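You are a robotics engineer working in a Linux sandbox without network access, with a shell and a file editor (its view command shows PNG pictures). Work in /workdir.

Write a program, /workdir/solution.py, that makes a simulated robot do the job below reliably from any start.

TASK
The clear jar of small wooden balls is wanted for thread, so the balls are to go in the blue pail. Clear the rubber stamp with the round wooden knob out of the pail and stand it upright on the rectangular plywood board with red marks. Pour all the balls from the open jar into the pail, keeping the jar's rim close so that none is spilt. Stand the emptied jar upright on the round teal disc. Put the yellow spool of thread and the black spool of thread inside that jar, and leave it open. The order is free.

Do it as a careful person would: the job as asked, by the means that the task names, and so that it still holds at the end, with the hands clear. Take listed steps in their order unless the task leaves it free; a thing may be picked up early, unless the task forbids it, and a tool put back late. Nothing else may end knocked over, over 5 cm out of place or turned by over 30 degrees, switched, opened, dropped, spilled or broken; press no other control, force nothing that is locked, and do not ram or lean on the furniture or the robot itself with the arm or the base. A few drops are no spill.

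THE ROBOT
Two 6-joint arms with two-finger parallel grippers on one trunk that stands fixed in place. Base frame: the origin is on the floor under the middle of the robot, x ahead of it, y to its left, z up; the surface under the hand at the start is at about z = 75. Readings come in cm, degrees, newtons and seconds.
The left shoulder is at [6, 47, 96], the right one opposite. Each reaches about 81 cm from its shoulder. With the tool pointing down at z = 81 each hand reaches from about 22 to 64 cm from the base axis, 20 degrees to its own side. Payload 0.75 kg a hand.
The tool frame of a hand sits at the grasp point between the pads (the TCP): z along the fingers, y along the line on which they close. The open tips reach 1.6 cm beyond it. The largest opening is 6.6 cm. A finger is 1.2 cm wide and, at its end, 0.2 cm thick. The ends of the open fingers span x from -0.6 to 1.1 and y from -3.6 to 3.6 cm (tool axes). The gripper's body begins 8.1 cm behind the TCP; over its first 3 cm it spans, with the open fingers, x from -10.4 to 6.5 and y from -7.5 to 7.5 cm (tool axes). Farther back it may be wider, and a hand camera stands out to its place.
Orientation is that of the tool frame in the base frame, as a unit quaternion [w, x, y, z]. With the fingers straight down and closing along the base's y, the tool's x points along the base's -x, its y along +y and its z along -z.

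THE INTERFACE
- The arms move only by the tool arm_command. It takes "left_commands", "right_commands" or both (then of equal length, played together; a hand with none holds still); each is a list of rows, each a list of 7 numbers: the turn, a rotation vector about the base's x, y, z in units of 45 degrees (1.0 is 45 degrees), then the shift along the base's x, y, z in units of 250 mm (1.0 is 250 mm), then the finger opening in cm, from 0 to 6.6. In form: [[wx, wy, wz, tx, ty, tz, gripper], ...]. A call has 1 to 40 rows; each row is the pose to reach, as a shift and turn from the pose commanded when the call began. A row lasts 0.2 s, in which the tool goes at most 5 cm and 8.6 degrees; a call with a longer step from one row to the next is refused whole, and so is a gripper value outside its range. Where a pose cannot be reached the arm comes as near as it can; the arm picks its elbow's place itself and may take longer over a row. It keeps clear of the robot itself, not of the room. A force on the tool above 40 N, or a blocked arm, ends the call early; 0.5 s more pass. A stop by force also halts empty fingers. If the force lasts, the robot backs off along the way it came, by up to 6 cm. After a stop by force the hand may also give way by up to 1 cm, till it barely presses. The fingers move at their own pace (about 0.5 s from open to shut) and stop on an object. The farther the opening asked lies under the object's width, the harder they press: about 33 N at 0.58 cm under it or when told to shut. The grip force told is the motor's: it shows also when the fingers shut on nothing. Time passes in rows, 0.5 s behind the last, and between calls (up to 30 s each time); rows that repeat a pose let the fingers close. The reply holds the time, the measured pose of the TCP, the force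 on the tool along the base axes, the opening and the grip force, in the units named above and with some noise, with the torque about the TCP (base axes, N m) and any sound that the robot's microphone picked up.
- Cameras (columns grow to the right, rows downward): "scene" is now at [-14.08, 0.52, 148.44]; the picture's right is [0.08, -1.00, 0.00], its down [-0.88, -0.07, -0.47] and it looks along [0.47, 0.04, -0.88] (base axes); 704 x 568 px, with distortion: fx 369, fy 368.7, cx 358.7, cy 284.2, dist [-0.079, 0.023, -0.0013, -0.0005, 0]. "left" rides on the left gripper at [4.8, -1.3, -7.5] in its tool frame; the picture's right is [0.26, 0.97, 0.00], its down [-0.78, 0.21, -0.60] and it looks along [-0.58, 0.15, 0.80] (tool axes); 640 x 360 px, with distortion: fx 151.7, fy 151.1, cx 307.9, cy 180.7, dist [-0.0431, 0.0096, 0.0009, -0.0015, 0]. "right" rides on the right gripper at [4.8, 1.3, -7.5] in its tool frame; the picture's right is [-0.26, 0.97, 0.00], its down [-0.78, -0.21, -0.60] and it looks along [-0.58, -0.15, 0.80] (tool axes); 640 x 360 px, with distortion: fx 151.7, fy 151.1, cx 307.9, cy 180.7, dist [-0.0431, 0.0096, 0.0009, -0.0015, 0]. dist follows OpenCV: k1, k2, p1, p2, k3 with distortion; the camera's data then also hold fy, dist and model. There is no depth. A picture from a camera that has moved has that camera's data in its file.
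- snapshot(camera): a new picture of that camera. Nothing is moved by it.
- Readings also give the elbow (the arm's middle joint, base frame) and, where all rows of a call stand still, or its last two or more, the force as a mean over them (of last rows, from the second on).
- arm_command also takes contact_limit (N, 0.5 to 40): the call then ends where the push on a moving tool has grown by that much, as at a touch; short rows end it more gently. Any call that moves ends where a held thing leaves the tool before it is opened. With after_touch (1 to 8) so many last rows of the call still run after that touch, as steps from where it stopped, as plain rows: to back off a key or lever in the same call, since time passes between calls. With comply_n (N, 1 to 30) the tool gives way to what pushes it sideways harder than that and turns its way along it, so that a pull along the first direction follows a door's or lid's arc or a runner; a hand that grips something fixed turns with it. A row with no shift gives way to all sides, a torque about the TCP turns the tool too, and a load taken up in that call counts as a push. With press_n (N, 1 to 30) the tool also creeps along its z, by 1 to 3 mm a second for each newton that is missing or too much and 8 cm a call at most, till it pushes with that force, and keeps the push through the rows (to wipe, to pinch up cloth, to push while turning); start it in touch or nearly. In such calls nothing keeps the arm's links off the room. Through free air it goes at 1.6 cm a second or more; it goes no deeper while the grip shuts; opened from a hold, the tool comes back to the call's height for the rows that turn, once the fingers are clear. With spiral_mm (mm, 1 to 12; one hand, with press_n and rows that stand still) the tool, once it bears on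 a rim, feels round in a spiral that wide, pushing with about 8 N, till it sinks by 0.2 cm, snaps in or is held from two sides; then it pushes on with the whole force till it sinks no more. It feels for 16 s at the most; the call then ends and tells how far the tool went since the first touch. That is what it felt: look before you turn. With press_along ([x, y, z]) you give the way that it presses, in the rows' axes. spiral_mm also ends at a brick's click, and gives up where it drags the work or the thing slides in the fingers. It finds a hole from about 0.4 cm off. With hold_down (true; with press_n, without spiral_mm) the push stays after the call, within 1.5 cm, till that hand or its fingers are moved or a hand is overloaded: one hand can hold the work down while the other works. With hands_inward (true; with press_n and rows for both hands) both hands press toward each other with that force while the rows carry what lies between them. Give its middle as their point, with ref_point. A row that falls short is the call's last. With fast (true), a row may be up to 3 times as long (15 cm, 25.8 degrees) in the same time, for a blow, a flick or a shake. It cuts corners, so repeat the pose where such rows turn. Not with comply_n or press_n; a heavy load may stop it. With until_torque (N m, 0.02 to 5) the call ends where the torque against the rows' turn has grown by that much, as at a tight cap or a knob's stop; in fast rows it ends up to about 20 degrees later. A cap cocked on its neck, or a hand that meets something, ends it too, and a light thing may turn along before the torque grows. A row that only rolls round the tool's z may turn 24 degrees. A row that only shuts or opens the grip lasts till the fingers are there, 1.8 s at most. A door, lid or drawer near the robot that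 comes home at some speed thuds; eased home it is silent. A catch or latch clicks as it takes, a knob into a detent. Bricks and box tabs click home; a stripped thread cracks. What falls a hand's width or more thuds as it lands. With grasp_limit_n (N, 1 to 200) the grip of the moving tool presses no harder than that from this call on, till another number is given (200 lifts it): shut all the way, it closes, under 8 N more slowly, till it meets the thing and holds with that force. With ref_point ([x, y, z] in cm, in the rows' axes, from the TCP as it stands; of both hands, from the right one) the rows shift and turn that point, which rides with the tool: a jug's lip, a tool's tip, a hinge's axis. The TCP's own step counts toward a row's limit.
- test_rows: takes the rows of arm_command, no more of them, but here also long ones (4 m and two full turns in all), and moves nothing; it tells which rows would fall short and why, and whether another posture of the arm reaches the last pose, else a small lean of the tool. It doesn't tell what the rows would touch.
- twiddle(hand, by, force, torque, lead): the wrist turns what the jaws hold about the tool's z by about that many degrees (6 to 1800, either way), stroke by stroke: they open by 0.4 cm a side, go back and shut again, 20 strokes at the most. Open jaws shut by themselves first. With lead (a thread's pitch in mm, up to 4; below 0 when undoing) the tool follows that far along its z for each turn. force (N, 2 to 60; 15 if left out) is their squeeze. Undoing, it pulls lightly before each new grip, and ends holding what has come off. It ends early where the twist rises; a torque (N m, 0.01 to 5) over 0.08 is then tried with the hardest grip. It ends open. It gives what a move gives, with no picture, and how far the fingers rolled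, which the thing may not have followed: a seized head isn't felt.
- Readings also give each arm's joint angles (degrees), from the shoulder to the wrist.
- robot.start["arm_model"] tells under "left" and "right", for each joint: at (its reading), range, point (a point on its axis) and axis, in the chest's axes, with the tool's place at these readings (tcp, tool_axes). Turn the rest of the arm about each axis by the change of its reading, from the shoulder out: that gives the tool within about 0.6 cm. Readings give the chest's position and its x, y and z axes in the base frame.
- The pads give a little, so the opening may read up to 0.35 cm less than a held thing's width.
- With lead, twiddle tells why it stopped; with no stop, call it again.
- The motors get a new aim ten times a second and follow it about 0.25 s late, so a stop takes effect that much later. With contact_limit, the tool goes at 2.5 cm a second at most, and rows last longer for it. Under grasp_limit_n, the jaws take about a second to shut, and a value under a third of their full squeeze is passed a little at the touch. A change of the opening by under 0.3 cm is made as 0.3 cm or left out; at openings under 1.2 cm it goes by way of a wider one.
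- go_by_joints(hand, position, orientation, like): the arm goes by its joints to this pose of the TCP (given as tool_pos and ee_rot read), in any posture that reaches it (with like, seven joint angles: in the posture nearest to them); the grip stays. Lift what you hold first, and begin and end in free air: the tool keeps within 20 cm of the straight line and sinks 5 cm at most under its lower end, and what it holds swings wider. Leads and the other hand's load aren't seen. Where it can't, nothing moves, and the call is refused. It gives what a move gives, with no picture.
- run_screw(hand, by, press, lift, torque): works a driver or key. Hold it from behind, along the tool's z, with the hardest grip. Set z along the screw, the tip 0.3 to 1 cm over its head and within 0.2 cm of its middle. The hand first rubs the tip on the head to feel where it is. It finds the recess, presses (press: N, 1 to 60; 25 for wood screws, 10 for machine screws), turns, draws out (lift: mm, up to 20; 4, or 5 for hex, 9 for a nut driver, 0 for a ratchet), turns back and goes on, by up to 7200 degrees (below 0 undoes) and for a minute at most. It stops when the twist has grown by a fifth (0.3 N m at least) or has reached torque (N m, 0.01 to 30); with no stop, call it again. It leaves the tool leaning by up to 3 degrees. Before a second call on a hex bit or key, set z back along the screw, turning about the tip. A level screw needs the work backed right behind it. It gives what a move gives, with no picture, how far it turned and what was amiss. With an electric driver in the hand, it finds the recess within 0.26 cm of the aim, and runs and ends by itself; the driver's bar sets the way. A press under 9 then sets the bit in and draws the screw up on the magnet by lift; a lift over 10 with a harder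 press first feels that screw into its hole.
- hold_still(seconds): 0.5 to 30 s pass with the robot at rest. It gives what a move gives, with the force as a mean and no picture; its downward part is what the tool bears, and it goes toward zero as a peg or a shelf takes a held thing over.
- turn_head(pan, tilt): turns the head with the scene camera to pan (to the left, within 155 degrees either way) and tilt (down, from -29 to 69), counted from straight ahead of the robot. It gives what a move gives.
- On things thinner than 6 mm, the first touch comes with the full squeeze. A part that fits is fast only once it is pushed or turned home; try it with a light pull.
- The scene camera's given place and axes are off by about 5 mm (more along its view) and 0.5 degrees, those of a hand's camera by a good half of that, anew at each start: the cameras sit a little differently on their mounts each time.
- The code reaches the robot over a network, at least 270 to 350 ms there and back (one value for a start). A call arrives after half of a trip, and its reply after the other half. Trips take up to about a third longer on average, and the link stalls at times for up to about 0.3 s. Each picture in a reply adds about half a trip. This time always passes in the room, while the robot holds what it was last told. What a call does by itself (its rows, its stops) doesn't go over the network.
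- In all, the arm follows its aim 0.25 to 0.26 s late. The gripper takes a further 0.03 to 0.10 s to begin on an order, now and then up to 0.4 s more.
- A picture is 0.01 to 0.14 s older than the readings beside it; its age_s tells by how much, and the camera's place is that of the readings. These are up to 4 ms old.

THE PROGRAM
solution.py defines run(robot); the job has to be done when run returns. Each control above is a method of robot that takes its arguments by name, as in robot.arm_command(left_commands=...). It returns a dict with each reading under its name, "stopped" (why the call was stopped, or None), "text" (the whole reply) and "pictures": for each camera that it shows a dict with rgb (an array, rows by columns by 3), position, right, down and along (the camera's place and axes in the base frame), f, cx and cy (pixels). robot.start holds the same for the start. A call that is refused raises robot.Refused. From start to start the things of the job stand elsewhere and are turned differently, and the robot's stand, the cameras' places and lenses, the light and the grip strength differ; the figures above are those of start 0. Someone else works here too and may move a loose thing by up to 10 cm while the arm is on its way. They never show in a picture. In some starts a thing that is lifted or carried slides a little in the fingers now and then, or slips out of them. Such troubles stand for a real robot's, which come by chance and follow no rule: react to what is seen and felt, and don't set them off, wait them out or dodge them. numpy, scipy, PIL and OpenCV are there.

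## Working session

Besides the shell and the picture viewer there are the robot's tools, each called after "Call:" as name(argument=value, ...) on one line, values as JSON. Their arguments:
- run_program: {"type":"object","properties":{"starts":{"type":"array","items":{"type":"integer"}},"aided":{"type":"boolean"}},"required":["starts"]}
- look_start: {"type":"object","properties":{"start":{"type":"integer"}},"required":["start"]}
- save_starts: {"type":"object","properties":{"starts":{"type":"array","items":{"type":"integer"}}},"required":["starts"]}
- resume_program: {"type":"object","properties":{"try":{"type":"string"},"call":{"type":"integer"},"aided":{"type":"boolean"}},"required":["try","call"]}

Start 0 reads:
t: 0.0
left_tool_pos: [30.03, 46.99, 116.21]
left_ee_rot: [-0.004, -0.001, 1.0, 0.001]
left_force: [0.1, -0.6, -0.9]
left_torque: [-0.02, 0.03, -0.01]
left_gripper_width: 6.6
left_gripper_force: 0.1
left_joint angles: [0.1, -18.9, 0.0, 89.7, -0.1, 109.8, 0.1]
left_elbow: [1.89, 47.0, 126.31]
right_tool_pos: [28.12, -21.64, 116.71]
right_ee_rot: [-0.004, 0.0, 1.0, -0.004]
right_force: [0.7, -0.9, 0.5]
right_torque: [0.02, 0.03, 0.02]
right_gripper_width: 6.6
right_gripper_force: 0.1
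right_joint angles: [48.9, -0.3, 0.0, 69.5, 0.0, 111.4, 48.9]
right_elbow: [9.8, -42.6, 126.01]
chest position: [0.0, 0.01, 96.01]
chest axes: [[1.0, -0.0002, 0.0], [0.0002, 1.0, 0.0], [0.0, 0.0, 1.0]]
head pan, tilt: [4.4, 61.7]
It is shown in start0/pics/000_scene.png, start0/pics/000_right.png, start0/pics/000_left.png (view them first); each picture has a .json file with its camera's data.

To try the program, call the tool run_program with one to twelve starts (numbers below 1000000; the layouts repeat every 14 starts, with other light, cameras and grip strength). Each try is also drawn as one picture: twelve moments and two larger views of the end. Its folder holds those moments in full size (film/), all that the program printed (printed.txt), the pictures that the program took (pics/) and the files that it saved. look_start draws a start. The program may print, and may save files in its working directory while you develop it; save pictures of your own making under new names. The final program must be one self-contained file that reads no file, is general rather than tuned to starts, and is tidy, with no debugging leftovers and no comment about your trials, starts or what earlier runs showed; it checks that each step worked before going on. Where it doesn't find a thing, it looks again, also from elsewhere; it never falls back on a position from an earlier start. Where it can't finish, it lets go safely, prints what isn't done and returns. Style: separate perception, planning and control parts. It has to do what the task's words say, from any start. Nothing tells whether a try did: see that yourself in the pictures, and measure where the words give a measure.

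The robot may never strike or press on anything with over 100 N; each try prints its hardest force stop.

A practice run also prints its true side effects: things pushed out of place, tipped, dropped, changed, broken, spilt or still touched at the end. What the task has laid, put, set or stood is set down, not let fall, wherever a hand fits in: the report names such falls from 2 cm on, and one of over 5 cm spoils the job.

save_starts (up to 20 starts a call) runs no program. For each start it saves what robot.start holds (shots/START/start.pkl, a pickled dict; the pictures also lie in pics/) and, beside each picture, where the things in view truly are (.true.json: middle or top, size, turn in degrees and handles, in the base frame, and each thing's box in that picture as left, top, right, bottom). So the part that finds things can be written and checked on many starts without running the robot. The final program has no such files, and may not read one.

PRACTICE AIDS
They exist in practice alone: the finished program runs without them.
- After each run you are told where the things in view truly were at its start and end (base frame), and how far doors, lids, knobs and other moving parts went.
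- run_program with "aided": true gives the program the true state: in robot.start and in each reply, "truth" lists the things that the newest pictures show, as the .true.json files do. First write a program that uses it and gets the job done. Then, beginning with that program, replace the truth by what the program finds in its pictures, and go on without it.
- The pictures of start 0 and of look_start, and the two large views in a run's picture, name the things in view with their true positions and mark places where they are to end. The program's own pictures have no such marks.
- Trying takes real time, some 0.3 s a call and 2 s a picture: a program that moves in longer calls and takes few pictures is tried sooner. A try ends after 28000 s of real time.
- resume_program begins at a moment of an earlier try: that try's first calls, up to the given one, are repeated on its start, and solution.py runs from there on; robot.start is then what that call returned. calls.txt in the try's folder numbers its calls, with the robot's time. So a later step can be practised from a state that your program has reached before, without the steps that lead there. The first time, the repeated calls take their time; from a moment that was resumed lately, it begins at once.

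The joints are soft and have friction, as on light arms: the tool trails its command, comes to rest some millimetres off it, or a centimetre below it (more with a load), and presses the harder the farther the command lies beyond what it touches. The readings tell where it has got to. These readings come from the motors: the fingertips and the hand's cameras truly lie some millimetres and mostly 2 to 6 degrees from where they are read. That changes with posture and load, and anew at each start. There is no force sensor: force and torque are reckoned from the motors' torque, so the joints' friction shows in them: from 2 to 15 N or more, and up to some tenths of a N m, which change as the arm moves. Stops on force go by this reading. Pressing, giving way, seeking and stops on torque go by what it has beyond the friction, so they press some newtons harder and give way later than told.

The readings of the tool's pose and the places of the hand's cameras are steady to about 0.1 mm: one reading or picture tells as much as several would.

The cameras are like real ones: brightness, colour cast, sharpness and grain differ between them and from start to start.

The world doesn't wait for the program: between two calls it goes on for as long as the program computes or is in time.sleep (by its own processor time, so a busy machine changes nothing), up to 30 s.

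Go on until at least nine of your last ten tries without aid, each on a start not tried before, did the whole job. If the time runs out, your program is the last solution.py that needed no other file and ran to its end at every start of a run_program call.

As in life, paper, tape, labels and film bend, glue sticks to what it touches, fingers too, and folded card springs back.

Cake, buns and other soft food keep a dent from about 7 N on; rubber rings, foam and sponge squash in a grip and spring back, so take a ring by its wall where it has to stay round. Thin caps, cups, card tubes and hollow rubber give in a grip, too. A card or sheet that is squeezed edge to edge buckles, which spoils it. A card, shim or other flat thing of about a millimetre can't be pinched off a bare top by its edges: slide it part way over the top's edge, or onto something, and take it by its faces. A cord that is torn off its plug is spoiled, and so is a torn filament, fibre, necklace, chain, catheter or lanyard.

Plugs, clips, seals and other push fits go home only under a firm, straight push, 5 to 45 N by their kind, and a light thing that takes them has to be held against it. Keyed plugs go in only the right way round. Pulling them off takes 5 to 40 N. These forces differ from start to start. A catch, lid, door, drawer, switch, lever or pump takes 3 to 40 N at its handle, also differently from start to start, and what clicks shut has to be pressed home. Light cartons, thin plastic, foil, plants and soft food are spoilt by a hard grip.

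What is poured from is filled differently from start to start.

```bash
cd /workdir; ls -laR . | head -60; nproc; free -g; python3 -c "import cv2, scipy, numpy; print(cv2.__version__, scipy.__version__, numpy.__version__)"; pip list 2>/dev/null | head -60
```

```text
.:
total 16
drwxr-xr-x  4 agent agent 4096 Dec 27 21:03 .
drwxr-xr-x 22 root  root  4096 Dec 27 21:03 ..
drwxr-xr-x  2 agent agent 4096 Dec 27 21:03 pics
drwxr-xr-x  3 agent agent 4096 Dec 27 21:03 start0

./pics:
total 8
drwxr-xr-x 2 agent agent 4096 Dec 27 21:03 .
drwxr-xr-x 4 agent agent 4096 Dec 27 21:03 ..

./start0:
total 12
drwxr-xr-x 3 agent agent 4096 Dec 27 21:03 .
drwxr-xr-x 4 agent agent 4096 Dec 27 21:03 ..
drwxr-xr-x 2 agent agent 4096 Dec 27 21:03 pics

./start0/pics:
total 1076
drwxr-xr-x 2 agent agent   4096 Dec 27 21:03 .
drwxr-xr-x 3 agent agent   4096 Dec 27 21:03 ..
-rw-r--r-- 1 agent agent    269 Jan  1  1970 000_left.json
-rw-r--r-- 1 agent agent 260489 Jan  1  1970 000_left.png
-rw-r--r-- 1 agent agent    276 Jan  1  1970 000_right.json
-rw-r--r-- 1 agent agent 302270 Jan  1  1970 000_right.png
-rw-r--r-- 1 agent agent    272 Jan  1  1970 000_scene.json
-rw-r--r-- 1 agent agent 515491 Jan  1  1970 000_scene.png
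2
               total        used        free      shared  buff/cache   available
Mem:               3           0           3           0           0           3
Swap:              0           0           0
4.12.0 1.16.1 2.3.5
```

View /workdir/start0/pics/000_scene.png

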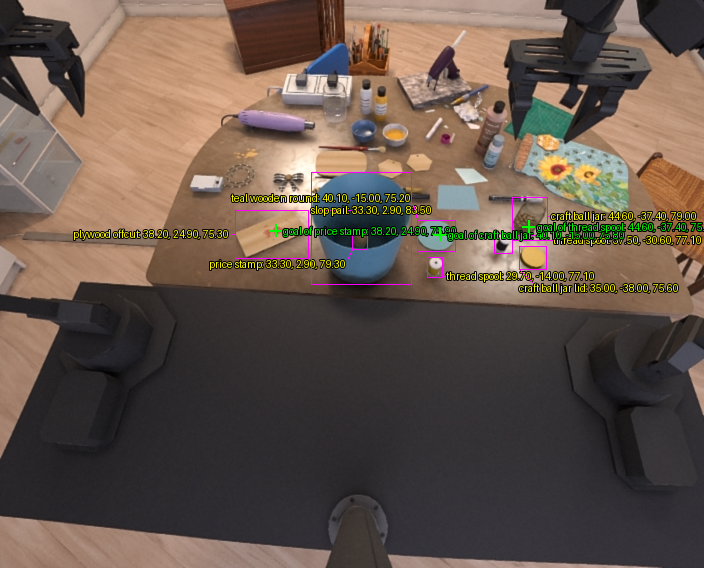

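View /workdir/start0/pics/000_right.png

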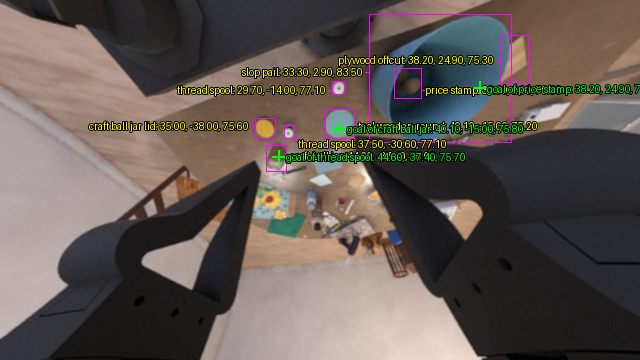

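View /workdir/start0/pics/000_left.png

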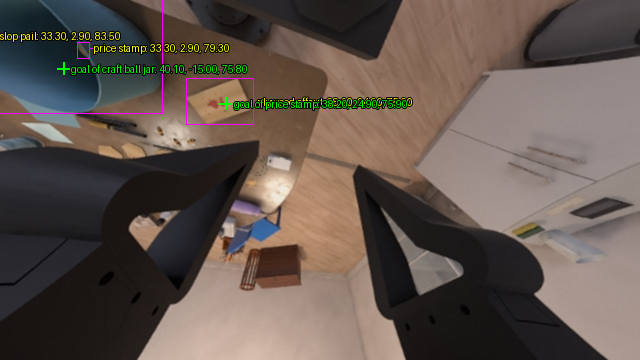

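Call:
save_starts(starts=[0,1,2,3,4,5,6,7,8,9,10,11,12,13,14,15,16,17,18,19])

```text
shots/0: start.pkl, pics/000_scene.true.json, pics/000_right.true.json, pics/000_left.true.json
shots/1: start.pkl, pics/000_scene.true.json, pics/000_right.true.json, pics/000_left.true.json
shots/2: start.pkl, pics/000_scene.true.json, pics/000_right.true.json, pics/000_left.true.json
shots/3: start.pkl, pics/000_scene.true.json, pics/000_right.true.json, pics/000_left.true.json
shots/4: start.pkl, pics/000_scene.true.json, pics/000_right.true.json, pics/000_left.true.json
shots/5: start.pkl, pics/000_scene.true.json, pics/000_right.true.json, pics/000_left.true.json
shots/6: start.pkl, pics/000_scene.true.json, pics/000_right.true.json, pics/000_left.true.json
shots/7: start.pkl, pics/000_scene.true.json, pics/000_right.true.json, pics/000_left.true.json
shots/8: start.pkl, pics/000_scene.true.json, pics/000_right.true.json, pics/000_left.true.json
shots/9: start.pkl, pics/000_scene.true.json, pics/000_right.true.json, pics/000_left.true.json
shots/10: start.pkl, pics/000_scene.true.json, pics/000_right.true.json, pics/000_left.true.json
shots/11: start.pkl, pics/000_scene.true.json, pics/000_right.true.json, pics/000_left.true.json
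shots/12: start.pkl, pics/000_scene.true.json, pics/000_right.true.json, pics/000_left.true.json
shots/13: start.pkl, pics/000_scene.true.json, pics/000_right.true.json, pics/000_left.true.json
shots/14: start.pkl, pics/000_scene.true.json, pics/000_right.true.json, pics/000_left.true.json
shots/15: start.pkl, pics/000_scene.true.json, pics/000_right.true.json, pics/000_left.true.json
shots/16: start.pkl, pics/000_scene.true.json, pics/000_right.true.json, pics/000_left.true.json
shots/17: start.pkl, pics/000_scene.true.json, pics/000_right.true.json, pics/000_left.true.json
shots/18: start.pkl, pics/000_scene.true.json, pics/000_right.true.json, pics/000_left.true.json
shots/19: start.pkl, pics/000_scene.true.json, pics/000_right.true.json, pics/000_left.true.json
```

```bash
cd /workdir; cat start0/pics/*.json; ls -R shots | head -30
```

```text
{"position": [25.3, 45.7, 123.67], "right": [-0.256, 0.9667, 0.0043], "down": [0.7808, 0.2041, 0.5906], "along": [0.57, 0.1545, -0.807], "f": 151.7, "cx": 307.9, "cy": 180.7, "fy": 151.1, "dist": [-0.0431, 0.0096, 0.0009, -0.0015, 0], "model": "radial", "age_s": 0.033}{"position": [23.4, -20.38, 124.19], "right": [0.2576, 0.9662, -0.0083], "down": [0.7786, -0.2025, 0.594], "along": [0.5723, -0.1595, -0.8044], "f": 151.7, "cx": 307.9, "cy": 180.7, "fy": 151.1, "dist": [-0.0431, 0.0096, 0.0009, -0.0015, 0], "model": "radial", "age_s": 0.037}{"position": [-14.08, 0.52, 148.44], "right": [0.0769, -0.997, 0.0], "down": [-0.8782, -0.0678, -0.4734], "along": [0.472, 0.0364, -0.8808], "f": 369.0, "cx": 358.7, "cy": 284.2, "fy": 368.7, "dist": [-0.079, 0.023, -0.0013, -0.0005, 0], "model": "radial", "age_s": 0.048}shots:
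0
1
10
11
12
13
14
15
16
17
18
19
2
3
4
5
6
7
8
9

shots/0:
pics
start.pkl

shots/0/pics:
000_left.json
000_left.png
000_left.true.json
```

```bash
cd /workdir; cat shots/0/pics/000_scene.true.json; echo; python3 -c "
import pickle, pprint, numpy as np
s=pickle.load(open('shots/0/start.pkl','rb'))
for k,v in s.items():
    if k=='pictures':
        for c,p in v.items(): print(c,{a:(b if a!='rgb' else b.shape) for a,b in p.items()})
    else: print(k, pprint.pformat(v,width=200))
"
```

```text
{"time_s": 0.0, "things": [{"name": "price stamp", "centre": [33.3, 2.9, 79.3], "size": [6.2, 3.2, 7.8], "yaw": 14.0, "tilt": 0, "foot_top_z": [75.4, 83.2], "box": [352, 232, 367, 249]}, {"name": "plywood offcut", "centre": [38.2, 24.9, 75.3], "size": [16.0, 8.0, 0.6], "yaw": -58.0, "tilt": 0, "foot_top_z": [75.0, 75.6], "box": [235, 210, 308, 258]}, {"name": "craft ball jar", "centre": [44.6, -37.4, 79.0], "size": [5.8, 5.8, 8.0], "yaw": 88.0, "tilt": 0, "foot_top_z": [75.0, 83.0], "box": [512, 197, 547, 235]}, {"name": "slop pail", "centre": [33.3, 2.9, 83.5], "size": [19.6, 19.1, 17.0], "yaw": 14.0, "tilt": 0, "foot_top_z": [75.0, 92.0], "box": [311, 172, 411, 284]}, {"name": "teal wooden round", "centre": [40.1, -15.0, 75.2], "size": [9.0, 9.0, 0.5], "yaw": 83.0, "tilt": 0, "foot_top_z": [75.0, 75.5], "box": [417, 220, 455, 251]}, {"name": "thread spool", "centre": [29.7, -14.0, 77.1], "size": [2.8, 2.8, 4.3], "yaw": 68.0, "tilt": 0, "foot_top_z": [75.0, 79.3], "box": [427, 257, 442, 277]}, {"name": "thread spool", "centre": [37.5, -30.6, 77.1], "size": [2.8, 2.8, 4.3], "yaw": -92.0, "tilt": 0, "foot_top_z": [75.0, 79.3], "box": [494, 233, 512, 253]}, {"name": "craft ball jar lid", "centre": [35.0, -38.0, 75.6], "size": [5.8, 5.8, 1.3], "yaw": -90.0, "tilt": 0, "foot_top_z": [75.0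, 76.3], "box": [519, 246, 546, 269]}]}
stopped None
text ('t: 0.0\n'
 'left_tool_pos: [30.03, 46.99, 116.21]\n'
 'left_ee_rot: [-0.004, -0.001, 1.0, 0.001]\n'
 'left_force: [0.1, -0.6, -0.9]\n'
 'left_torque: [-0.02, 0.03, -0.01]\n'
 'left_gripper_width: 6.6\n'
 'left_gripper_force: 0.1\n'
 'left_joint angles: [0.1, -18.9, 0.0, 89.7, -0.1, 109.8, 0.1]\n'
 'left_elbow: [1.89, 47.0, 126.31]\n'
 'right_tool_pos: [28.12, -21.64, 116.71]\n'
 'right_ee_rot: [-0.004, 0.0, 1.0, -0.004]\n'
 'right_force: [0.7, -0.9, 0.5]\n'
 'right_torque: [0.02, 0.03, 0.02]\n'
 'right_gripper_width: 6.6\n'
 'right_gripper_force: 0.1\n'
 'right_joint angles: [48.9, -0.3, 0.0, 69.5, 0.0, 111.4, 48.9]\n'
 'right_elbow: [9.8, -42.6, 126.01]\n'
 'chest position: [0.0, 0.01, 96.01]\n'
 'chest axes: [[1.0, -0.0002, 0.0], [0.0002, 1.0, 0.0], [0.0, 0.0, 1.0]]\n'
 'head pan, tilt: [4.4, 61.7]')
t 0.0
left_tool_pos [30.03, 46.99, 116.21]
left_ee_rot [-0.004, -0.001, 1.0, 0.001]
left_force [0.1, -0.6, -0.9]
left_torque [-0.02, 0.03, -0.01]
left_gripper_width 6.6
left_gripper_force 0.1
left_joint angles [0.1, -18.9, 0.0, 89.7, -0.1, 109.8, 0.1]
left_elbow [1.89, 47.0, 126.31]
right_tool_pos [28.12, -21.64, 116.71]
right_ee_rot [-0.004, 0.0, 1.0, -0.004]
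right_force [0.7, -0.9, 0.5]
right_torque [0.02, 0.03, 0.02]
right_gripper_width 6.6
right_gripper_force 0.1
right_joint angles [48.9, -0.3, 0.0, 69.5, 0.0, 111.4, 48.9]
right_elbow [9.8, -42.6, 126.01]
chest position [0.0, 0.01, 96.01]
chest axes [[1.0, -0.0002, 0.0], [0.0002, 1.0, 0.0], [0.0, 0.0, 1.0]]
head pan, tilt [4.4, 61.7]
scene {'position': array([-14.08,   0.52, 148.44]), 'right': array([ 0.0769, -0.997 ,  0.    ]), 'down': array([-0.8782, -0.0678, -0.4734]), 'along': array([ 0.472 ,  0.0364, -0.8808]), 'f': 369.0, 'cx': 358.7, 'cy': 284.2, 'fy': 368.7, 'dist': array([-0.079 ,  0.023 , -0.0013, -0.0005,  0.    ]), 'model': 'radial', 'age_s': 0.048, 'rgb': (568, 704, 3)}
right {'position': array([ 23.4 , -20.38, 124.19]), 'right': array([ 0.2576,  0.9662, -0.0083]), 'down': array([ 0.7786, -0.2025,  0.594 ]), 'along': array([ 0.5723, -0.1595, -0.8044]), 'f': 151.7, 'cx': 307.9, 'cy': 180.7, 'fy': 151.1, 'dist': array([-0.0431,  0.0096,  0.0009, -0.0015,  0.    ]), 'model': 'radial', 'age_s': 0.037, 'rgb': (360, 640, 3)}
left {'position': array([ 25.3 ,  45.7 , 123.67]), 'right': array([-0.256 ,  0.9667,  0.0043]), 'down': array([0.7808, 0.2041, 0.5906]), 'along': array([ 0.57  ,  0.1545, -0.807 ]), 'f': 151.7, 'cx': 307.9, 'cy': 180.7, 'fy': 151.1, 'dist': array([-0.0431,  0.0096,  0.0009, -0.0015,  0.    ]), 'model': 'radial', 'age_s': 0.033, 'rgb': (360, 640, 3)}
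arm_model {'left': {'at': [0.1, -18.93, 0.0, 89.69, -0.11, 109.82, 0.12],
          'axis': [[0.0, 0.0, -1.0], [0.0017, 1.0, 0.0], [0.0, 0.0, 0.0], [0.0017, 1.0, 0.0], [-0.9442, 0.0016, -0.3294], [0.0011, 1.0, 0.0018], [0.0102, -0.0018, 0.9999]],
          'point': [[6.0, 47.0, -4.81], [6.0, 47.0, 0.0], [6.0, 47.0, 0.0], [1.9, 47.01, 30.31], [20.78, 46.97, 36.9], [30.23, 46.96, 40.19], [30.12, 46.98, 29.72]],
          'range': [[-175.0, 175.0], [-104.0, 70.0], [0.0, 0.0], [2.0, 178.0], [-175.0, 175.0], [-105.0, 126.0], [-175.0, 175.0]],
          'slides': [False, False, False, False, False, False, False],
          'tcp': [30.03, 46.99, 20.22],
          'tool_axes': [[-1.0, -0.0018, 0.0094], [-0.0017, 1.0, 0.0018], [-0.0094, 0.0018, -1.0]]},
 'right': {'at': [48.91, -0.27, 0.0, 69.48, 0.05, 111.39, 48.88],
           'axis': [[0.0, 0.0, 1.0], [-0.7537, 0.6573, 0.0], [0.0, 0.0, 0.0], [-0.7537, 0.6573, 0.0], [0.6145, 0.7046, 0.3549], [-0.7538, 0.6571, 0.0008], [-0.0075, -0.0075, -0.9999]],
           'point': [[6.0, -47.0, -4.8], [6.0, -47.0, 0.0], [6.0, -47.0, 0.0], [9.82, -42.62, 30.03], [22.11, -28.53, 37.13], [28.26, -21.48, 40.67], [28.18, -21.56, 30.2]],
           'range': [[-175.0, 175.0], [-104.0, 70.0], [0.0, 0.0], [2.0, 178.0], [-175.0, 175.0], [-105.0, 126.0], [-175.0, 175.0]],
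           'slides': [False, False, False, False, False, False, False],
           'tcp': [28.11, -21.63, 20.7],
           'tool_axes': [[-1.0, 0.0001, 0.0067], [0.0, 1.0, -0.0075], [-0.0067, -0.0075, -1.0]]}}
```

```bash
cd /workdir; python3 -c "
import json
for i in range(20):
    t=json.load(open(f'shots/{i}/pics/000_scene.true.json'))
    print('---',i)
    th = t if isinstance(t,list) else t.get('things',t)
    for x in th: print('  ',x)
" | cut -c1-220 | head -80
```

```text
--- 0
   {'name': 'price stamp', 'centre': [33.3, 2.9, 79.3], 'size': [6.2, 3.2, 7.8], 'yaw': 14.0, 'tilt': 0, 'foot_top_z': [75.4, 83.2], 'box': [352, 232, 367, 249]}
   {'name': 'plywood offcut', 'centre': [38.2, 24.9, 75.3], 'size': [16.0, 8.0, 0.6], 'yaw': -58.0, 'tilt': 0, 'foot_top_z': [75.0, 75.6], 'box': [235, 210, 308, 258]}
   {'name': 'craft ball jar', 'centre': [44.6, -37.4, 79.0], 'size': [5.8, 5.8, 8.0], 'yaw': 88.0, 'tilt': 0, 'foot_top_z': [75.0, 83.0], 'box': [512, 197, 547, 235]}
   {'name': 'slop pail', 'centre': [33.3, 2.9, 83.5], 'size': [19.6, 19.1, 17.0], 'yaw': 14.0, 'tilt': 0, 'foot_top_z': [75.0, 92.0], 'box': [311, 172, 411, 284]}
   {'name': 'teal wooden round', 'centre': [40.1, -15.0, 75.2], 'size': [9.0, 9.0, 0.5], 'yaw': 83.0, 'tilt': 0, 'foot_top_z': [75.0, 75.5], 'box': [417, 220, 455, 251]}
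   {'name': 'thread spool', 'centre': [29.7, -14.0, 77.1], 'size': [2.8, 2.8, 4.3], 'yaw': 68.0, 'tilt': 0, 'foot_top_z': [75.0, 79.3], 'box': [427, 257, 442, 277]}
   {'name': 'thread spool', 'centre': [37.5, -30.6, 77.1], 'size': [2.8, 2.8, 4.3], 'yaw': -92.0, 'tilt': 0, 'foot_top_z': [75.0, 79.3], 'box': [494, 233, 512, 253]}
   {'name': 'craft ball jar lid', 'centre': [35.0, -38.0, 75.6], 'size': [5.8, 5.8, 1.3], 'yaw': -90.0, 'tilt': 0, 'foot_top_z': [75.0, 76.3], 'box': [519, 246, 546, 269]}
--- 1
   {'name': 'price stamp', 'centre': [41.7, 8.9, 79.3], 'size': [6.2, 3.2, 7.8], 'yaw': 4.0, 'tilt': 0, 'foot_top_z': [75.4, 83.2], 'box': [350, 247, 361, 255]}
   {'name': 'plywood offcut', 'centre': [43.2, 33.9, 75.3], 'size': [16.0, 8.0, 0.6], 'yaw': 38.0, 'tilt': 0, 'foot_top_z': [75.0, 75.6], 'box': [252, 231, 296, 279]}
   {'name': 'craft ball jar', 'centre': [54.5, -20.1, 79.0], 'size': [5.8, 5.8, 8.0], 'yaw': -83.0, 'tilt': 0, 'foot_top_z': [75.0, 83.0], 'box': [446, 220, 471, 252]}
   {'name': 'slop pail', 'centre': [41.7, 8.9, 83.5], 'size': [19.6, 19.1, 17.0], 'yaw': 4.0, 'tilt': 0, 'foot_top_z': [75.0, 92.0], 'box': [315, 199, 395, 290]}
   {'name': 'teal wooden round', 'centre': [45.5, -8.3, 75.2], 'size': [9.0, 9.0, 0.5], 'yaw': -1.0, 'tilt': 0, 'foot_top_z': [75.0, 75.5], 'box': [401, 251, 432, 276]}
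   {'name': 'thread spool', 'centre': [37.4, -8.0, 77.1], 'size': [2.8, 2.8, 4.3], 'yaw': -150.0, 'tilt': 0, 'foot_top_z': [75.0, 79.3], 'box': [409, 274, 422, 290]}
   {'name': 'thread spool', 'centre': [41.5, -21.0, 77.1], 'size': [2.8, 2.8, 4.3], 'yaw': 27.0, 'tilt': 0, 'foot_top_z': [75.0, 79.3], 'box': [455, 267, 470, 284]}
--- 2
   {'name': 'price stamp', 'centre': [36.5, 9.1, 79.3], 'size': [6.2, 3.2, 7.8], 'yaw': -74.0, 'tilt': 0, 'foot_top_z': [75.4, 83.2], 'box': [304, 325, 324, 340]}
   {'name': 'plywood offcut', 'centre': [45.9, 34.3, 75.3], 'size': [16.0, 8.0, 0.6], 'yaw': 127.0, 'tilt': 0, 'foot_top_z': [75.0, 75.6], 'box': [204, 300, 263, 344]}
   {'name': 'craft ball jar', 'centre': [48.3, -33.0, 79.0], 'size': [5.8, 5.8, 8.0], 'yaw': -158.0, 'tilt': 0, 'foot_top_z': [75.0, 83.0], 'box': [440, 283, 462, 312]}
   {'name': 'slop pail', 'centre': [36.5, 9.1, 83.5], 'size': [19.6, 19.1, 17.0], 'yaw': -74.0, 'tilt': 0, 'foot_top_z': [75.0, 92.0], 'box': [267, 279, 347, 369]}
   {'name': 'teal wooden round', 'centre': [33.9, -10.7, 75.2], 'size': [9.0, 9.0, 0.5], 'yaw': 93.0, 'tilt': 0, 'foot_top_z': [75.0, 75.5], 'box': [369, 335, 401, 363]}
   {'name': 'thread spool', 'centre': [37.8, -22.3, 77.1], 'size': [2.8, 2.8, 4.3], 'yaw': 25.0, 'tilt': 0, 'foot_top_z': [75.0, 79.3], 'box': [418, 322, 429, 338]}
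   {'name': 'thread spool', 'centre': [49.8, -24.1, 77.1], 'size': [2.8, 2.8, 4.3], 'yaw': 44.0, 'tilt': 0, 'foot_top_z': [75.0, 79.3], 'box': [416, 291, 427, 307]}
--- 3
   {'name': 'price stamp', 'centre': [42.0, 2.0, 79.3], 'size': [6.2, 3.2, 7.8], 'yaw': -90.0, 'tilt': 0, 'foot_top_z': [75.4, 83.2], 'box': [334, 261, 346, 272]}
   {'name': 'plywood offcut', 'centre': [37.7, 22.4, 75.3], 'size': [16.0, 8.0, 0.6], 'yaw': 75.0, 'tilt': 0, 'foot_top_z': [75.0, 75.6], 'box': [234, 282, 298, 317]}
   {'name': 'craft ball jar', 'centre': [46.7, -28.1, 79.0], 'size': [5.8, 5.8, 8.0], 'yaw': 77.0, 'tilt': 0, 'foot_top_z': [75.0, 83.0], 'box': [436, 239, 462, 273]}
   {'name': 'slop pail', 'centre': [42.0, 2.0, 83.5], 'size': [19.6, 19.1, 17.0], 'yaw': -90.0, 'tilt': 0, 'foot_top_z': [75.0, 92.0], 'box': [296, 211, 380, 307]}
   {'name': 'teal wooden round', 'centre': [46.0, -16.7, 75.2], 'size': [9.0, 9.0, 0.5], 'yaw': -176.0, 'tilt': 0, 'foot_top_z': [75.0, 75.5], 'box': [391, 255, 423, 282]}
   {'name': 'thread spool', 'centre': [29.4, -18.0, 77.1], 'size': [2.8, 2.8, 4.3], 'yaw': 17.0, 'tilt': 0, 'foot_top_z': [75.0, 79.3], 'box': [416, 306, 429, 324]}
   {'name': 'thread spool', 'centre': [33.5, -32.8, 77.1], 'size': [2.8, 2.8, 4.3], 'yaw': 171.0, 'tilt': 0, 'foot_top_z': [75.0, 79.3], 'box': [469, 289, 484, 308]}
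--- 4
   {'name': 'price stamp', 'centre': [39.2, 17.2, 79.3], 'size': [6.2, 3.2, 7.8], 'yaw': -85.0, 'tilt': 0, 'foot_top_z': [75.4, 83.2], 'box': [354, 250, 365, 259]}
   {'name': 'plywood offcut', 'centre': [35.0, 40.4, 75.3], 'size': [16.0, 8.0, 0.6], 'yaw': 52.0, 'tilt': 0, 'foot_top_z': [75.0, 75.6], 'box': [262, 241, 308, 287]}
   {'name': 'craft ball jar', 'centre': [48.4, -17.0, 79.0], 'size': [5.8, 5.8, 8.0], 'yaw': 175.0, 'tilt': 0, 'foot_top_z': [75.0, 83.0], 'box': [465, 247, 492, 277]}
   {'name': 'slop pail', 'centre': [39.2, 17.2, 83.5], 'size': [19.6, 19.1, 17.0], 'yaw': -85.0, 'tilt': 0, 'foot_top_z': [75.0, 92.0], 'box': [322, 204, 397, 290]}
   {'name': 'teal wooden round', 'centre': [43.2, -6.6, 75.2], 'size': [9.0, 9.0, 0.5], 'yaw': 88.0, 'tilt': 0, 'foot_top_z': [75.0, 75.5], 'box': [424, 263, 454, 289]}
   {'name': 'thread spool', 'centre': [30.9, -10.1, 77.1], 'size': [2.8, 2.8, 4.3], 'yaw': -15.0, 'tilt': 0, 'foot_top_z': [75.0, 79.3], 'box': [440, 302, 455, 318]}
   {'name': 'thread spool', 'centre': [40.8, -18.5, 77.1], 'size': [2.8, 2.8, 4.3], 'yaw': 53.0, 'tilt': 0, 'foot_top_z': [75.0, 79.3], 'box': [474, 280, 488, 295]}
--- 5
   {'name': 'price stamp', 'centre': [40.6, 7.9, 79.3], 'size': [6.2, 3.2, 7.8], 'yaw': 88.0, 'tilt': 0, 'foot_top_z': [75.4, 83.2], 'box': [305, 293, 318, 305]}
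   {'name': 'plywood offcut', 'centre': [46.5, 35.1, 75.3], 'size': [16.0, 8.0, 0.6], 'yaw': -88.0, 'tilt': 0, 'foot_top_z': [75.0, 75.6], 'box': [179, 286, 241, 315]}
   {'name': 'craft ball jar', 'centre': [54.6, -21.9, 79.0], 'size': [5.8, 5.8, 8.0], 'yaw': -44.0, 'tilt': 0, 'foot_top_z': [75.0, 83.0], 'box': [411, 243, 435, 276]}
   {'name': 'slop pail', 'centre': [40.6, 7.9, 83.5], 'size': [19.6, 19.1, 17.0], 'yaw': 88.0, 'tilt': 0, 'foot_top_z': [75.0, 92.0], 'box': [262, 240, 352, 341]}
   {'name': 'teal wooden round', 'centre': [50.9, -10.2, 75.2], 'size': [9.0, 9.0, 0.5], 'yaw': -27.0, 'tilt': 0, 'foot_top_z': [75.0, 75.5], 'box': [365, 268, 398, 294]}
   {'name': 'thread spool', 'centre': [39.8, -6.6, 77.1], 'size': [2.8, 2.8, 4.3], 'yaw': -151.0, 'tilt': 0, 'foot_top_z': [75.0, 79.3], 'box': [366, 300, 378, 319]}
   {'name': 'thread spool', 'centre': [35.3, -17.9, 77.1], 'size': [2.8, 2.8, 4.3], 'yaw': 76.0, 'tilt': 0, 'foot_top_z': [75.0, 79.3], 'box': [413, 313, 426, 332]}
--- 6
   {'name': 'price stamp', 'centre': [36.0, 17.5, 79.3], 'size': [6.2, 3.2, 7.8], 'yaw': -94.0, 'tilt': 0, 'foot_top_z': [75.4, 83.2], 'box': [323, 350, 340, 364]}
   {'name': 'plywood offcut', 'centre': [35.7, 35.8, 75.3], 'size': [16.0, 8.0, 0.6], 'yaw': -174.0, 'tilt': 0, 'foot_top_z': [75.0, 75.6], 'box': [243, 334, 288, 385]}
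   {'name': 'craft ball jar', 'centre': [49.1, -22.6, 79.0], 'size': [5.8, 5.8, 8.0], 'yaw': -131.0, 'tilt': 0, 'foot_top_z': [75.0, 83.0], 'box': [478, 330, 506, 363]}
   {'name': 'slop pail', 'centre': [36.0, 17.5, 83.5], 'size': [19.6, 19.1, 17.0], 'yaw': -94.0, 'tilt': 0, 'foot_top_z': [75.0, 92.0], 'box': [287, 298, 374, 398]}
   {'name': 'teal wooden round', 'centre': [44.4, -10.2, 75.2], 'size': [9.0, 9.0, 0.5], 'yaw': -164.0, 'tilt': 0, 'foot_top_z': [75.0, 75.5], 'box': [425, 347, 459, 376]}
   {'name': 'thread spool', 'centre': [30.4, -10.5, 77.1], 'size': [2.8, 2.8, 4.3], 'yaw': -176.0, 'tilt': 0, 'foot_top_z': [75.0, 79.3], 'box': [436, 395, 451, 415]}
   {'name': 'thread spool', 'centre': [38.3, -23.2, 77.1], 'size': [2.8, 2.8, 4.3], 'yaw': -80.0, 'tilt': 0, 'foot_top_z': [75.0, 79.3], 'box': [487, 376, 504, 395]}
--- 7
   {'name': 'price stamp', 'centre': [36.5, 12.2, 79.3], 'size': [6.2, 3.2, 7.8], 'yaw': -106.0, 'tilt': 0, 'foot_top_z': [75.4, 83.2], 'box': [321, 257, 338, 271]}
   {'name': 'plywood offcut', 'centre': [41.0, 35.1, 75.3], 'size': [16.0, 8.0, 0.6], 'yaw': 57.0, 'tilt': 0, 'foot_top_z': [75.0, 75.6], 'box': [218, 234, 280, 285]}
   {'name': 'craft ball jar', 'centre': [50.2, -34.0, 79.0], 'size': [5.8, 5.8, 8.0], 'yaw': -2.0, 'tilt': 0, 'foot_top_z': [75.0, 83.0], 'box': [501, 224, 532, 259]}
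   {'name': 'slop pail', 'centre': [36.5, 12.2, 83.5], 'size': [19.6, 19.1, 17.0], 'yaw': -106.0, 'tilt': 0, 'foot_top_z': [75.0, 92.0], 'box': [281, 201, 374, 307]}
   {'name': 'teal wooden round', 'centre': [40.3, -12.4, 75.2], 'size': [9.0, 9.0, 0.5], 'yaw': -113.0, 'tilt': 0, 'foot_top_z': [75.0, 75.5], 'box': [414, 260, 450, 290]}
   {'name': 'thread spool', 'centre': [29.2, -4.3, 77.1], 'size': [2.8, 2.8, 4.3], 'yaw': -128.0, 'tilt': 0, 'foot_top_z': [75.0, 79.3], 'box': [392, 296, 406, 316]}
   {'name': 'thread spool', 'centre': [33.7, -23.3, 77.1], 'size': [2.8, 2.8, 4.3], 'yaw': -141.0, 'tilt': 0, 'foot_top_z': [75.0, 79.3], 'box': [472, 287, 488, 306]}
   {'name': 'craft ball jar lid', 'centre': [40.0, -33.0, 75.6], 'size': [5.8, 5.8, 1.3], 'yaw': -90.0, 'tilt': 0, 'foot_top_z': [75.0, 76.3], 'box': [501, 270, 527, 292]}
--- 8
   {'name': 'price stamp', 'centre': [42.0, 7.0, 79.3], 'size': [6.2, 3.2, 7.8], 'yaw': -90.0, 'tilt': 0, 'foot_top_z': [75.4, 83.2], 'box': [353, 344, 367, 355]}
   {'name': 'plywood offcut', 'centre': [43.9, 35.1, 75.3], 'size': [16.0, 8.0, 0.6], 'yaw': 100.0, 'tilt': 0, 'foot_top_z': [75.0, 75.6], 'box': [233, 336, 291, 363]}
   {'name': 'craft ball jar', 'centre': [49.3, -29.3, 79.0], 'size': [5.8, 5.8, 8.0], 'yaw': 57.0, 'tilt': 0, 'foot_top_z': [75.0, 83.0], 'box': [482, 329, 510, 363]}
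   {'name': 'slop pail', 'centre': [42.0, 7.0, 83.5], 'size': [19.6, 19.1, 17.0], 'yaw': -90.0, 'tilt': 0, 'foot_top_z': [75.0, 92.0], 'box': [318, 294, 402, 390]}
   {'name': 'teal wooden round', 'centre': [46.3, -10.5, 75.2], 'size': [9.0, 9.0, 0.5], 'yaw': 165.0, 'tilt': 0, 'foot_top_z': [75.0, 75.5], 'box': [408, 344, 442, 372]}
   {'name': 'thread spool', 'centre': [38.6, -24.5, 77.1], 'size': [2.8, 2.8, 4.3], 'yaw': 2.0, 'tilt': 0, 'foot_top_z': [75.0, 79.3], 'box': [475, 373, 490, 392]}
   {'name': 'thread spool', 'centre': [37.5, -7.1, 77.1], 'size': [2.8, 2.8, 4.3], 'yaw': -54.0, 'tilt': 0, 'foot_top_z': [75.0, 79.3], 'box': [407, 370, 420, 389]}
   {'name': 'craft ball jar lid', 'centre': [40.0, -33.0, 75.6], 'size': [5.8, 5.8, 1.3], 'yaw': -90.0, 'tilt': 0, 'foot_top_z': [75.0, 76.3], 'box': [501, 372, 526, 394]}
--- 9
   {'name': 'price stamp', 'centre': [47.0, 7.0, 79.3], 'size': [6.2, 3.2, 7.8], 'yaw': -90.0, 'tilt': 0, 'foot_top_z': [75.4, 83.2], 'box': [345, 342, 358, 351]}
   {'name': 'plywood offcut', 'centre': [45.6, 31.6, 75.3], 'size': [16.0, 8.0, 0.6], 'yaw': 59.0, 'tilt': 0, 'foot_top_z': [75.0, 75.6], 'box': [221, 337, 287, 390]}
   {'name': 'craft ball jar', 'centre': [52.6, -23.4, 79.0], 'size': [5.8, 5.8, 8.0], 'yaw': -174.0, 'tilt': 0, 'foot_top_z': [75.0, 83.0], 'box': [461, 328, 490, 366]}
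   {'name': 'slop pail', 'centre': [47.0, 7.0, 83.5], 'size': [19.6, 19.1, 17.0], 'yaw': -90.0, 'tilt': 0, 'foot_top_z': [75.0, 92.0], 'box': [305, 289, 395, 393]}
```

```bash
cd /workdir; python3 -c "
import json,pickle
for i in range(20):
    t=json.load(open(f'shots/{i}/pics/000_scene.true.json'))['things']
    s=pickle.load(open(f'shots/{i}/start.pkl','rb'))
    p=s['pictures']['scene']
    print(i,' | '.join('%s %.0f,%.0f y%.0f'%(x['name'].replace('craft ball ','').split()[-1][:5],x['centre'][0],x['centre'][1],x['yaw']) for x in t))
    print('     cam',p['position'],p['f'],s['head pan, tilt'],'L',s['left_tool_pos'],'R',s['right_tool_pos'], set(tuple(x['size']) for x in t)==set([(6.2,3.2,7.8),(16,8,.6),(5.8,5.8,8),(19.6,19.1,17),(9,9,.5),(2.8,2.8,4.3)]), t[1]['foot_top_z'], s['chest position'])
"
python3 -c "
from PIL import Image
for k in range(2):
    W=Image.new('RGB',(704*3,568*2))
    for j in range(6):
        W.paste(Image.open(f'shots/{k*6+j}/pics/000_scene.png'),((j%3)*704,(j//3)*568))
    W.save(f'/tmp/m{k}.png')
"
```

```text
0 stamp 33,3 y14 | offcu 38,25 y-58 | jar 45,-37 y88 | pail 33,3 y14 | round 40,-15 y83 | spool 30,-14 y68 | spool 38,-31 y-92 | lid 35,-38 y-90
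     cam [-14.08   0.52 148.44] 369.0 [4.4, 61.7] L [30.03, 46.99, 116.21] R [28.12, -21.64, 116.71] False [75.0, 75.6] [0.0, 0.01, 96.01]
1 stamp 42,9 y4 | offcu 43,34 y38 | jar 54,-20 y-83 | pail 42,9 y4 | round 46,-8 y-1 | spool 37,-8 y-150 | spool 42,-21 y27
     cam [-13.47   1.01 149.14] 322.8 [8.0, 56.1] L [26.55, 11.84, 116.62] R [26.26, -12.29, 116.74] True [75.0, 75.6] [0.0, -0.01, 96.01]
2 stamp 36,9 y-74 | offcu 46,34 y127 | jar 48,-33 y-158 | pail 36,9 y-74 | round 34,-11 y93 | spool 38,-22 y25 | spool 50,-24 y44
     cam [-12.44  -0.53 150.49] 308.3 [-3.7, 46.2] L [30.09, 46.97, 119.44] R [27.23, -22.71, 119.72] True [75.0, 75.6] [0.0, 0.01, 95.99]
3 stamp 42,2 y-90 | offcu 38,22 y75 | jar 47,-28 y77 | pail 42,2 y-90 | round 46,-17 y-176 | spool 29,-18 y17 | spool 34,-33 y171
     cam [-13.15  -0.37 149.45] 337.9 [-2.8, 53.6] L [30.05, 46.99, 116.46] R [27.61, -22.25, 116.8] True [75.0, 75.6] [0.01, -0.01, 96.0]
4 stamp 39,17 y-85 | offcu 35,40 y52 | jar 48,-17 y175 | pail 39,17 y-85 | round 43,-7 y88 | spool 31,-10 y-15 | spool 41,-18 y53
     cam [-13.73   2.03 149.09] 301.1 [16.2, 56.4] L [27.36, 9.68, 116.67] R [27.63, -8.94, 116.61] True [75.0, 75.6] [0.01, -0.02, 96.01]
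5 stamp 41,8 y88 | offcu 46,35 y-88 | jar 55,-22 y-44 | pail 41,8 y88 | round 51,-10 y-27 | spool 40,-7 y-151 | spool 35,-18 y76
     cam [-12.75  -0.48 149.99] 358.3 [-3.5, 49.7] L [27.27, 9.92, 116.63] R [26.83, -10.94, 116.66] True [75.0, 75.6] [-0.0, -0.01, 96.02]
6 stamp 36,18 y-94 | offcu 36,36 y-174 | jar 49,-23 y-131 | pail 36,18 y-94 | round 44,-10 y-164 | spool 30,-10 y-176 | spool 38,-23 y-80
     cam [-12.3    1.64 150.97] 338.4 [11.0, 42.8] L [27.39, 9.7, 116.61] R [27.03, -10.59, 116.61] True [75.0, 75.6] [-0.0, 0.0, 96.01]
7 stamp 36,12 y-106 | offcu 41,35 y57 | jar 50,-34 y-2 | pail 36,12 y-106 | round 40,-12 y-113 | spool 29,-4 y-128 | spool 34,-23 y-141 | lid 40,-33 y-90
     cam [-13.45   0.64 149.11] 360.3 [5.0, 56.3] L [30.05, 46.99, 116.41] R [28.94, -20.4, 116.74] False [75.0, 75.6] [0.01, -0.01, 96.02]
8 stamp 42,7 y-90 | offcu 44,35 y100 | jar 49,-29 y57 | pail 42,7 y-90 | round 46,-10 y165 | spool 39,-24 y2 | spool 38,-7 y-54 | lid 40,-33 y-90
     cam [-12.04   0.96 151.26] 338.5 [6.4, 40.9] L [30.05, 46.96, 116.23] R [30.8, -17.64, 116.69] False [75.0, 75.6] [0.0, 0.01, 95.99]
9 stamp 47,7 y-90 | offcu 46,32 y59 | jar 53,-23 y-174 | pail 47,7 y-90 | round 50,-12 y-95 | spool 37,-22 y11 | spool 40,-12 y-77
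     cam [-11.97   0.8  151.4 ] 385.8 [5.2, 40.0] L [27.22, 10.06, 116.63] R [26.2, -12.49, 116.64] True [75.0, 75.6] [-0.01, 0.0, 96.0]
10 stamp 42,12 y-90 | offcu 40,39 y14 | jar 49,-33 y-20 | pail 42,12 y-90 | round 45,-5 y-84 | spool 36,-5 y161 | spool 33,-16 y131
     cam [-12.68   1.49 150.27] 295.8 [10.5, 47.6] L [30.05, 46.97, 116.36] R [26.76, -11.28, 116.65] True [75.0, 75.6] [-0.0, -0.0, 95.98]
11 stamp 47,12 y-90 | offcu 51,42 y86 | jar 51,-20 y106 | pail 47,12 y-90 | round 48,-5 y173 | spool 35,-10 y11 | spool 44,-18 y-132
     cam [-12.11   1.49 151.29] 386.4 [9.8, 40.7] L [26.22, 12.43, 116.62] R [27.37, -9.79, 116.6] True [75.0, 75.6] [-0.02, 0.0, 96.0]
12 stamp 40,5 y38 | offcu 35,29 y-35 | jar 49,-35 y-94 | pail 40,5 y38 | round 48,-19 y-91 | spool 39,-13 y142 | spool 35,-25 y-60
     cam [-12.88  -0.63 149.83] 317.4 [-4.6, 50.8] L [30.04, 47.02, 116.59] R [27.83, -21.95, 116.79] True [75.0, 75.6] [-0.01, 0.02, 96.0]
13 stamp 33,2 y99 | offcu 41,24 y55 | jar 45,-39 y-83 | pail 33,2 y99 | round 42,-23 y24 | spool 29,-17 y34 | spool 29,-32 y11 | lid 35,-38 y-90
     cam [-12.31  -0.29 150.68] 312.0 [-2.0, 44.8] L [30.02, 47.01, 116.5] R [30.71, -33.18, 116.8] False [75.0, 75.6] [0.02, 0.01, 95.99]
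14 stamp 33,3 y14 | offcu 38,25 y-58 | jar 45,-37 y88 | pail 33,3 y14 | round 40,-15 y83 | spool 30,-14 y68 | spool 38,-31 y-92 | lid 35,-38 y-90
     cam [-12.38   0.61 150.58] 340.5 [4.1, 45.4] L [30.07, 47.0, 116.36] R [28.35, -30.82, 116.77] False [75.0, 75.6] [0.01, -0.02, 96.0]
15 stamp 42,9 y4 | offcu 43,34 y38 | jar 54,-20 y-83 | pail 42,9 y4 | round 46,-8 y-1 | spool 37,-8 y-150 | spool 42,-21 y27
     cam [-12.27   1.37 150.93] 365.4 [9.2, 43.1] L [29.99, 47.02, 116.47] R [26.6, -11.49, 116.64] True [75.0, 75.6] [0.01, 0.02, 96.0]
16 stamp 36,9 y-74 | offcu 46,34 y127 | jar 48,-33 y-158 | pail 36,9 y-74 | round 34,-11 y93 | spool 38,-22 y25 | spool 50,-24 y43 | lid 40,-33 y-90
     cam [-12.96   1.13 149.79] 366.5 [8.2, 51.1] L [30.06, 46.95, 116.44] R [27.57, -22.28, 116.73] False [75.0, 75.6] [0.02, -0.01, 95.99]
17 stamp 42,2 y-90 | offcu 38,22 y75 | jar 47,-28 y77 | pail 42,2 y-90 | round 46,-17 y-176 | spool 29,-18 y17 | spool 34,-33 y171
     cam [-12.83  -1.92 150.19] 325.1 [-13.7, 48.2] L [30.04, 46.98, 116.46] R [27.34, -22.59, 116.75] True [75.0, 75.6] [-0.01, -0.01, 96.0]
18 stamp 39,17 y-85 | offcu 35,40 y52 | jar 48,-17 y175 | pail 39,17 y-85 | round 43,-7 y88 | spool 31,-10 y-15 | spool 41,-18 y53
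     cam [-14.39   3.03 148.81] 287.9 [25.7, 58.7] L [26.25, 12.35, 116.69] R [26.37, -12.16, 116.66] True [75.0, 75.6] [0.0, 0.01, 96.01]
19 stamp 41,8 y88 | offcu 46,35 y-88 | jar 55,-22 y-44 | pail 41,8 y88 | round 51,-10 y-27 | spool 40,-7 y-150 | spool 35,-18 y76 | lid 45,-28 y-90
     cam [-12.15   1.33 151.14] 290.7 [8.8, 41.7] L [30.02, 47.02, 116.1] R [30.77, -17.44, 116.66] False [75.0, 75.6] [0.0, 0.0, 95.98]
```

View /tmp/m0.png

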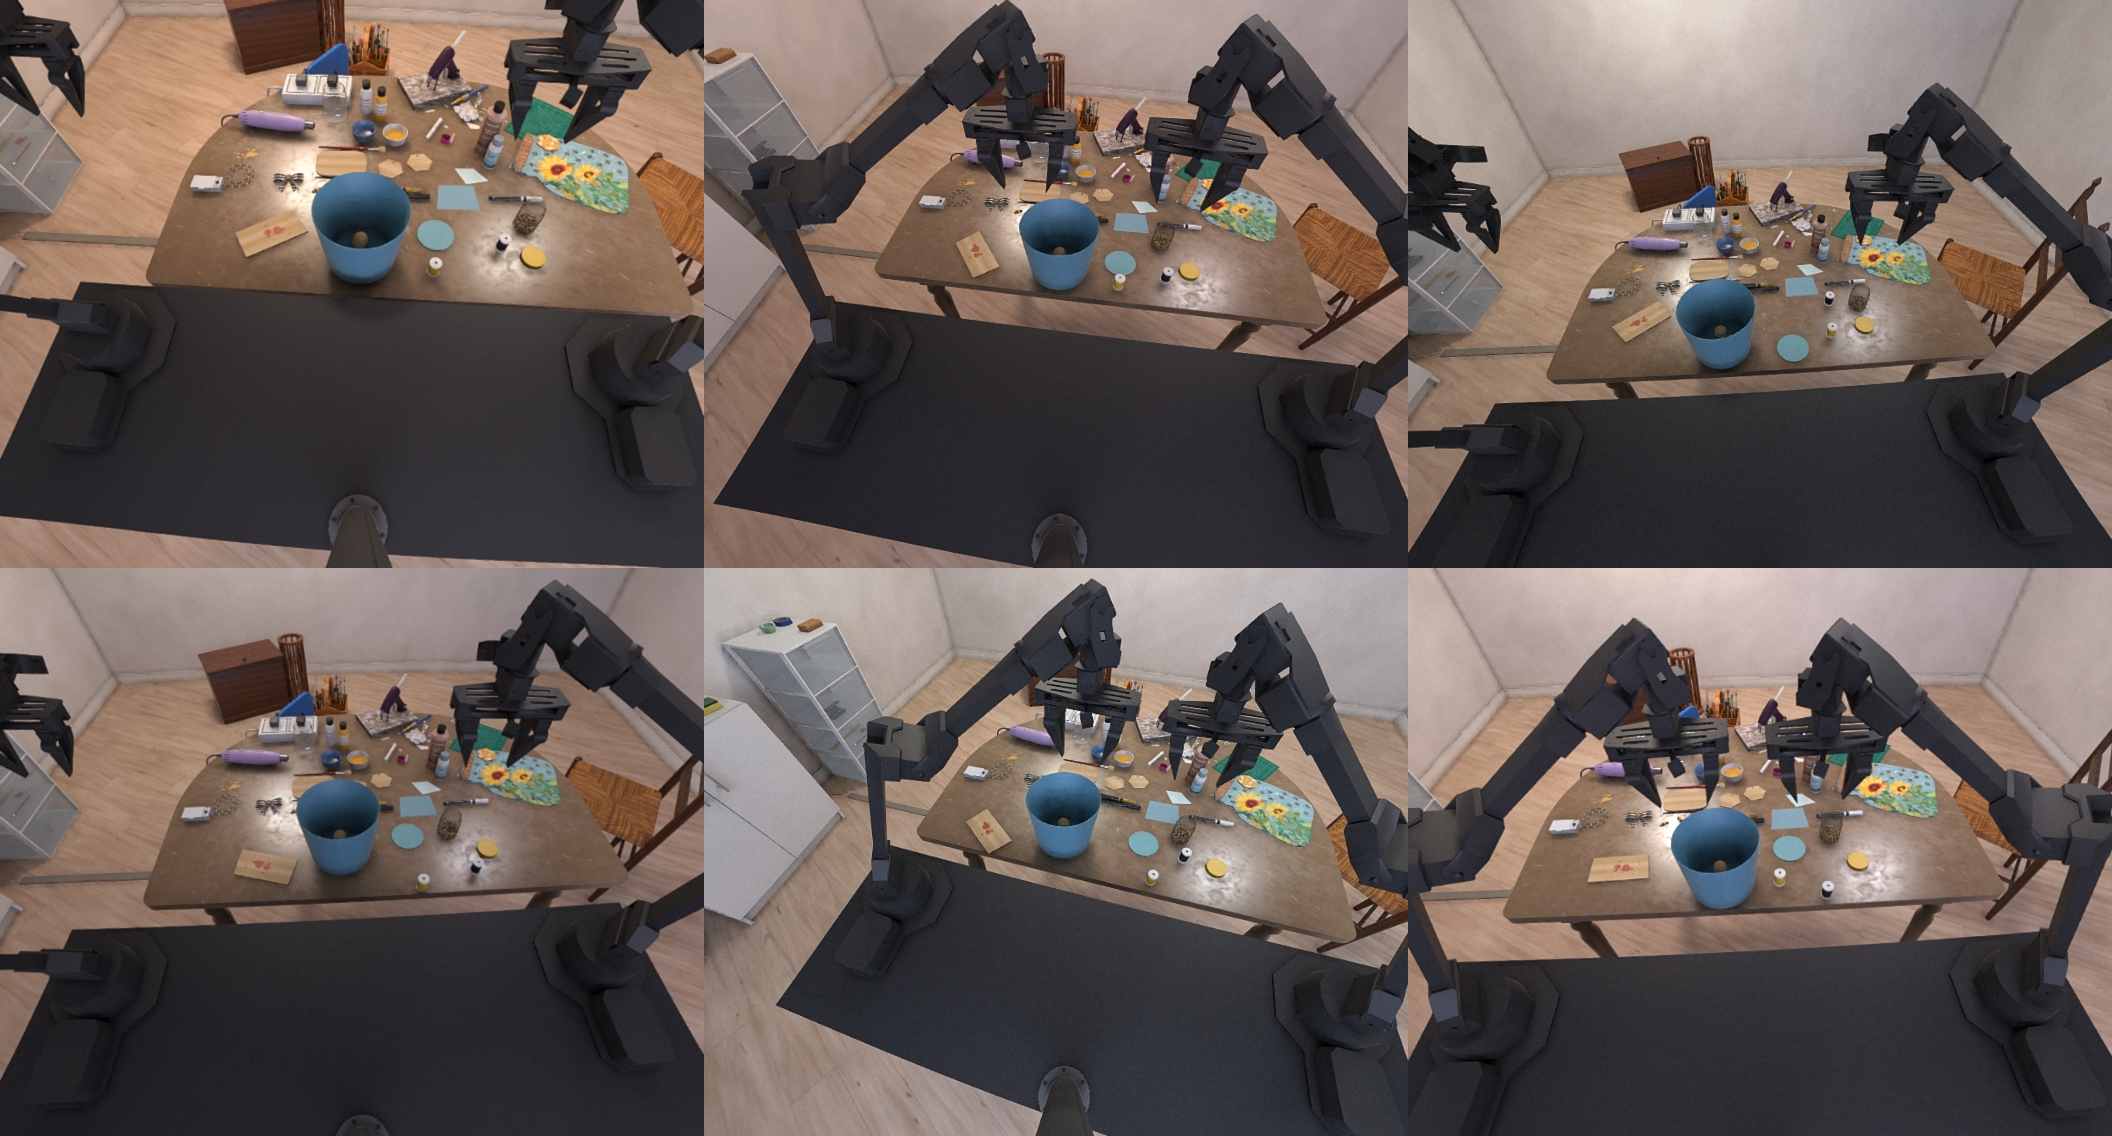

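```bash
cd /workdir; python3 -c "
from PIL import Image
im=Image.open('shots/0/pics/000_scene.png').crop((200,100,600,320)).resize((1800,990),Image.BICUBIC); im.save('/tmp/a.png')
W=Image.new('RGB',(1280,720))
for k,(s,c) in enumerate([(1,'left'),(1,'right'),(5,'left'),(5,'right')]):
    W.paste(Image.open(f'shots/{s}/pics/000_{c}.png'),((k%2)*640,(k//2)*360))
W.resize((1920,1080),Image.BICUBIC).save('/tmp/b.png')
"
```

```text
(no output)
```

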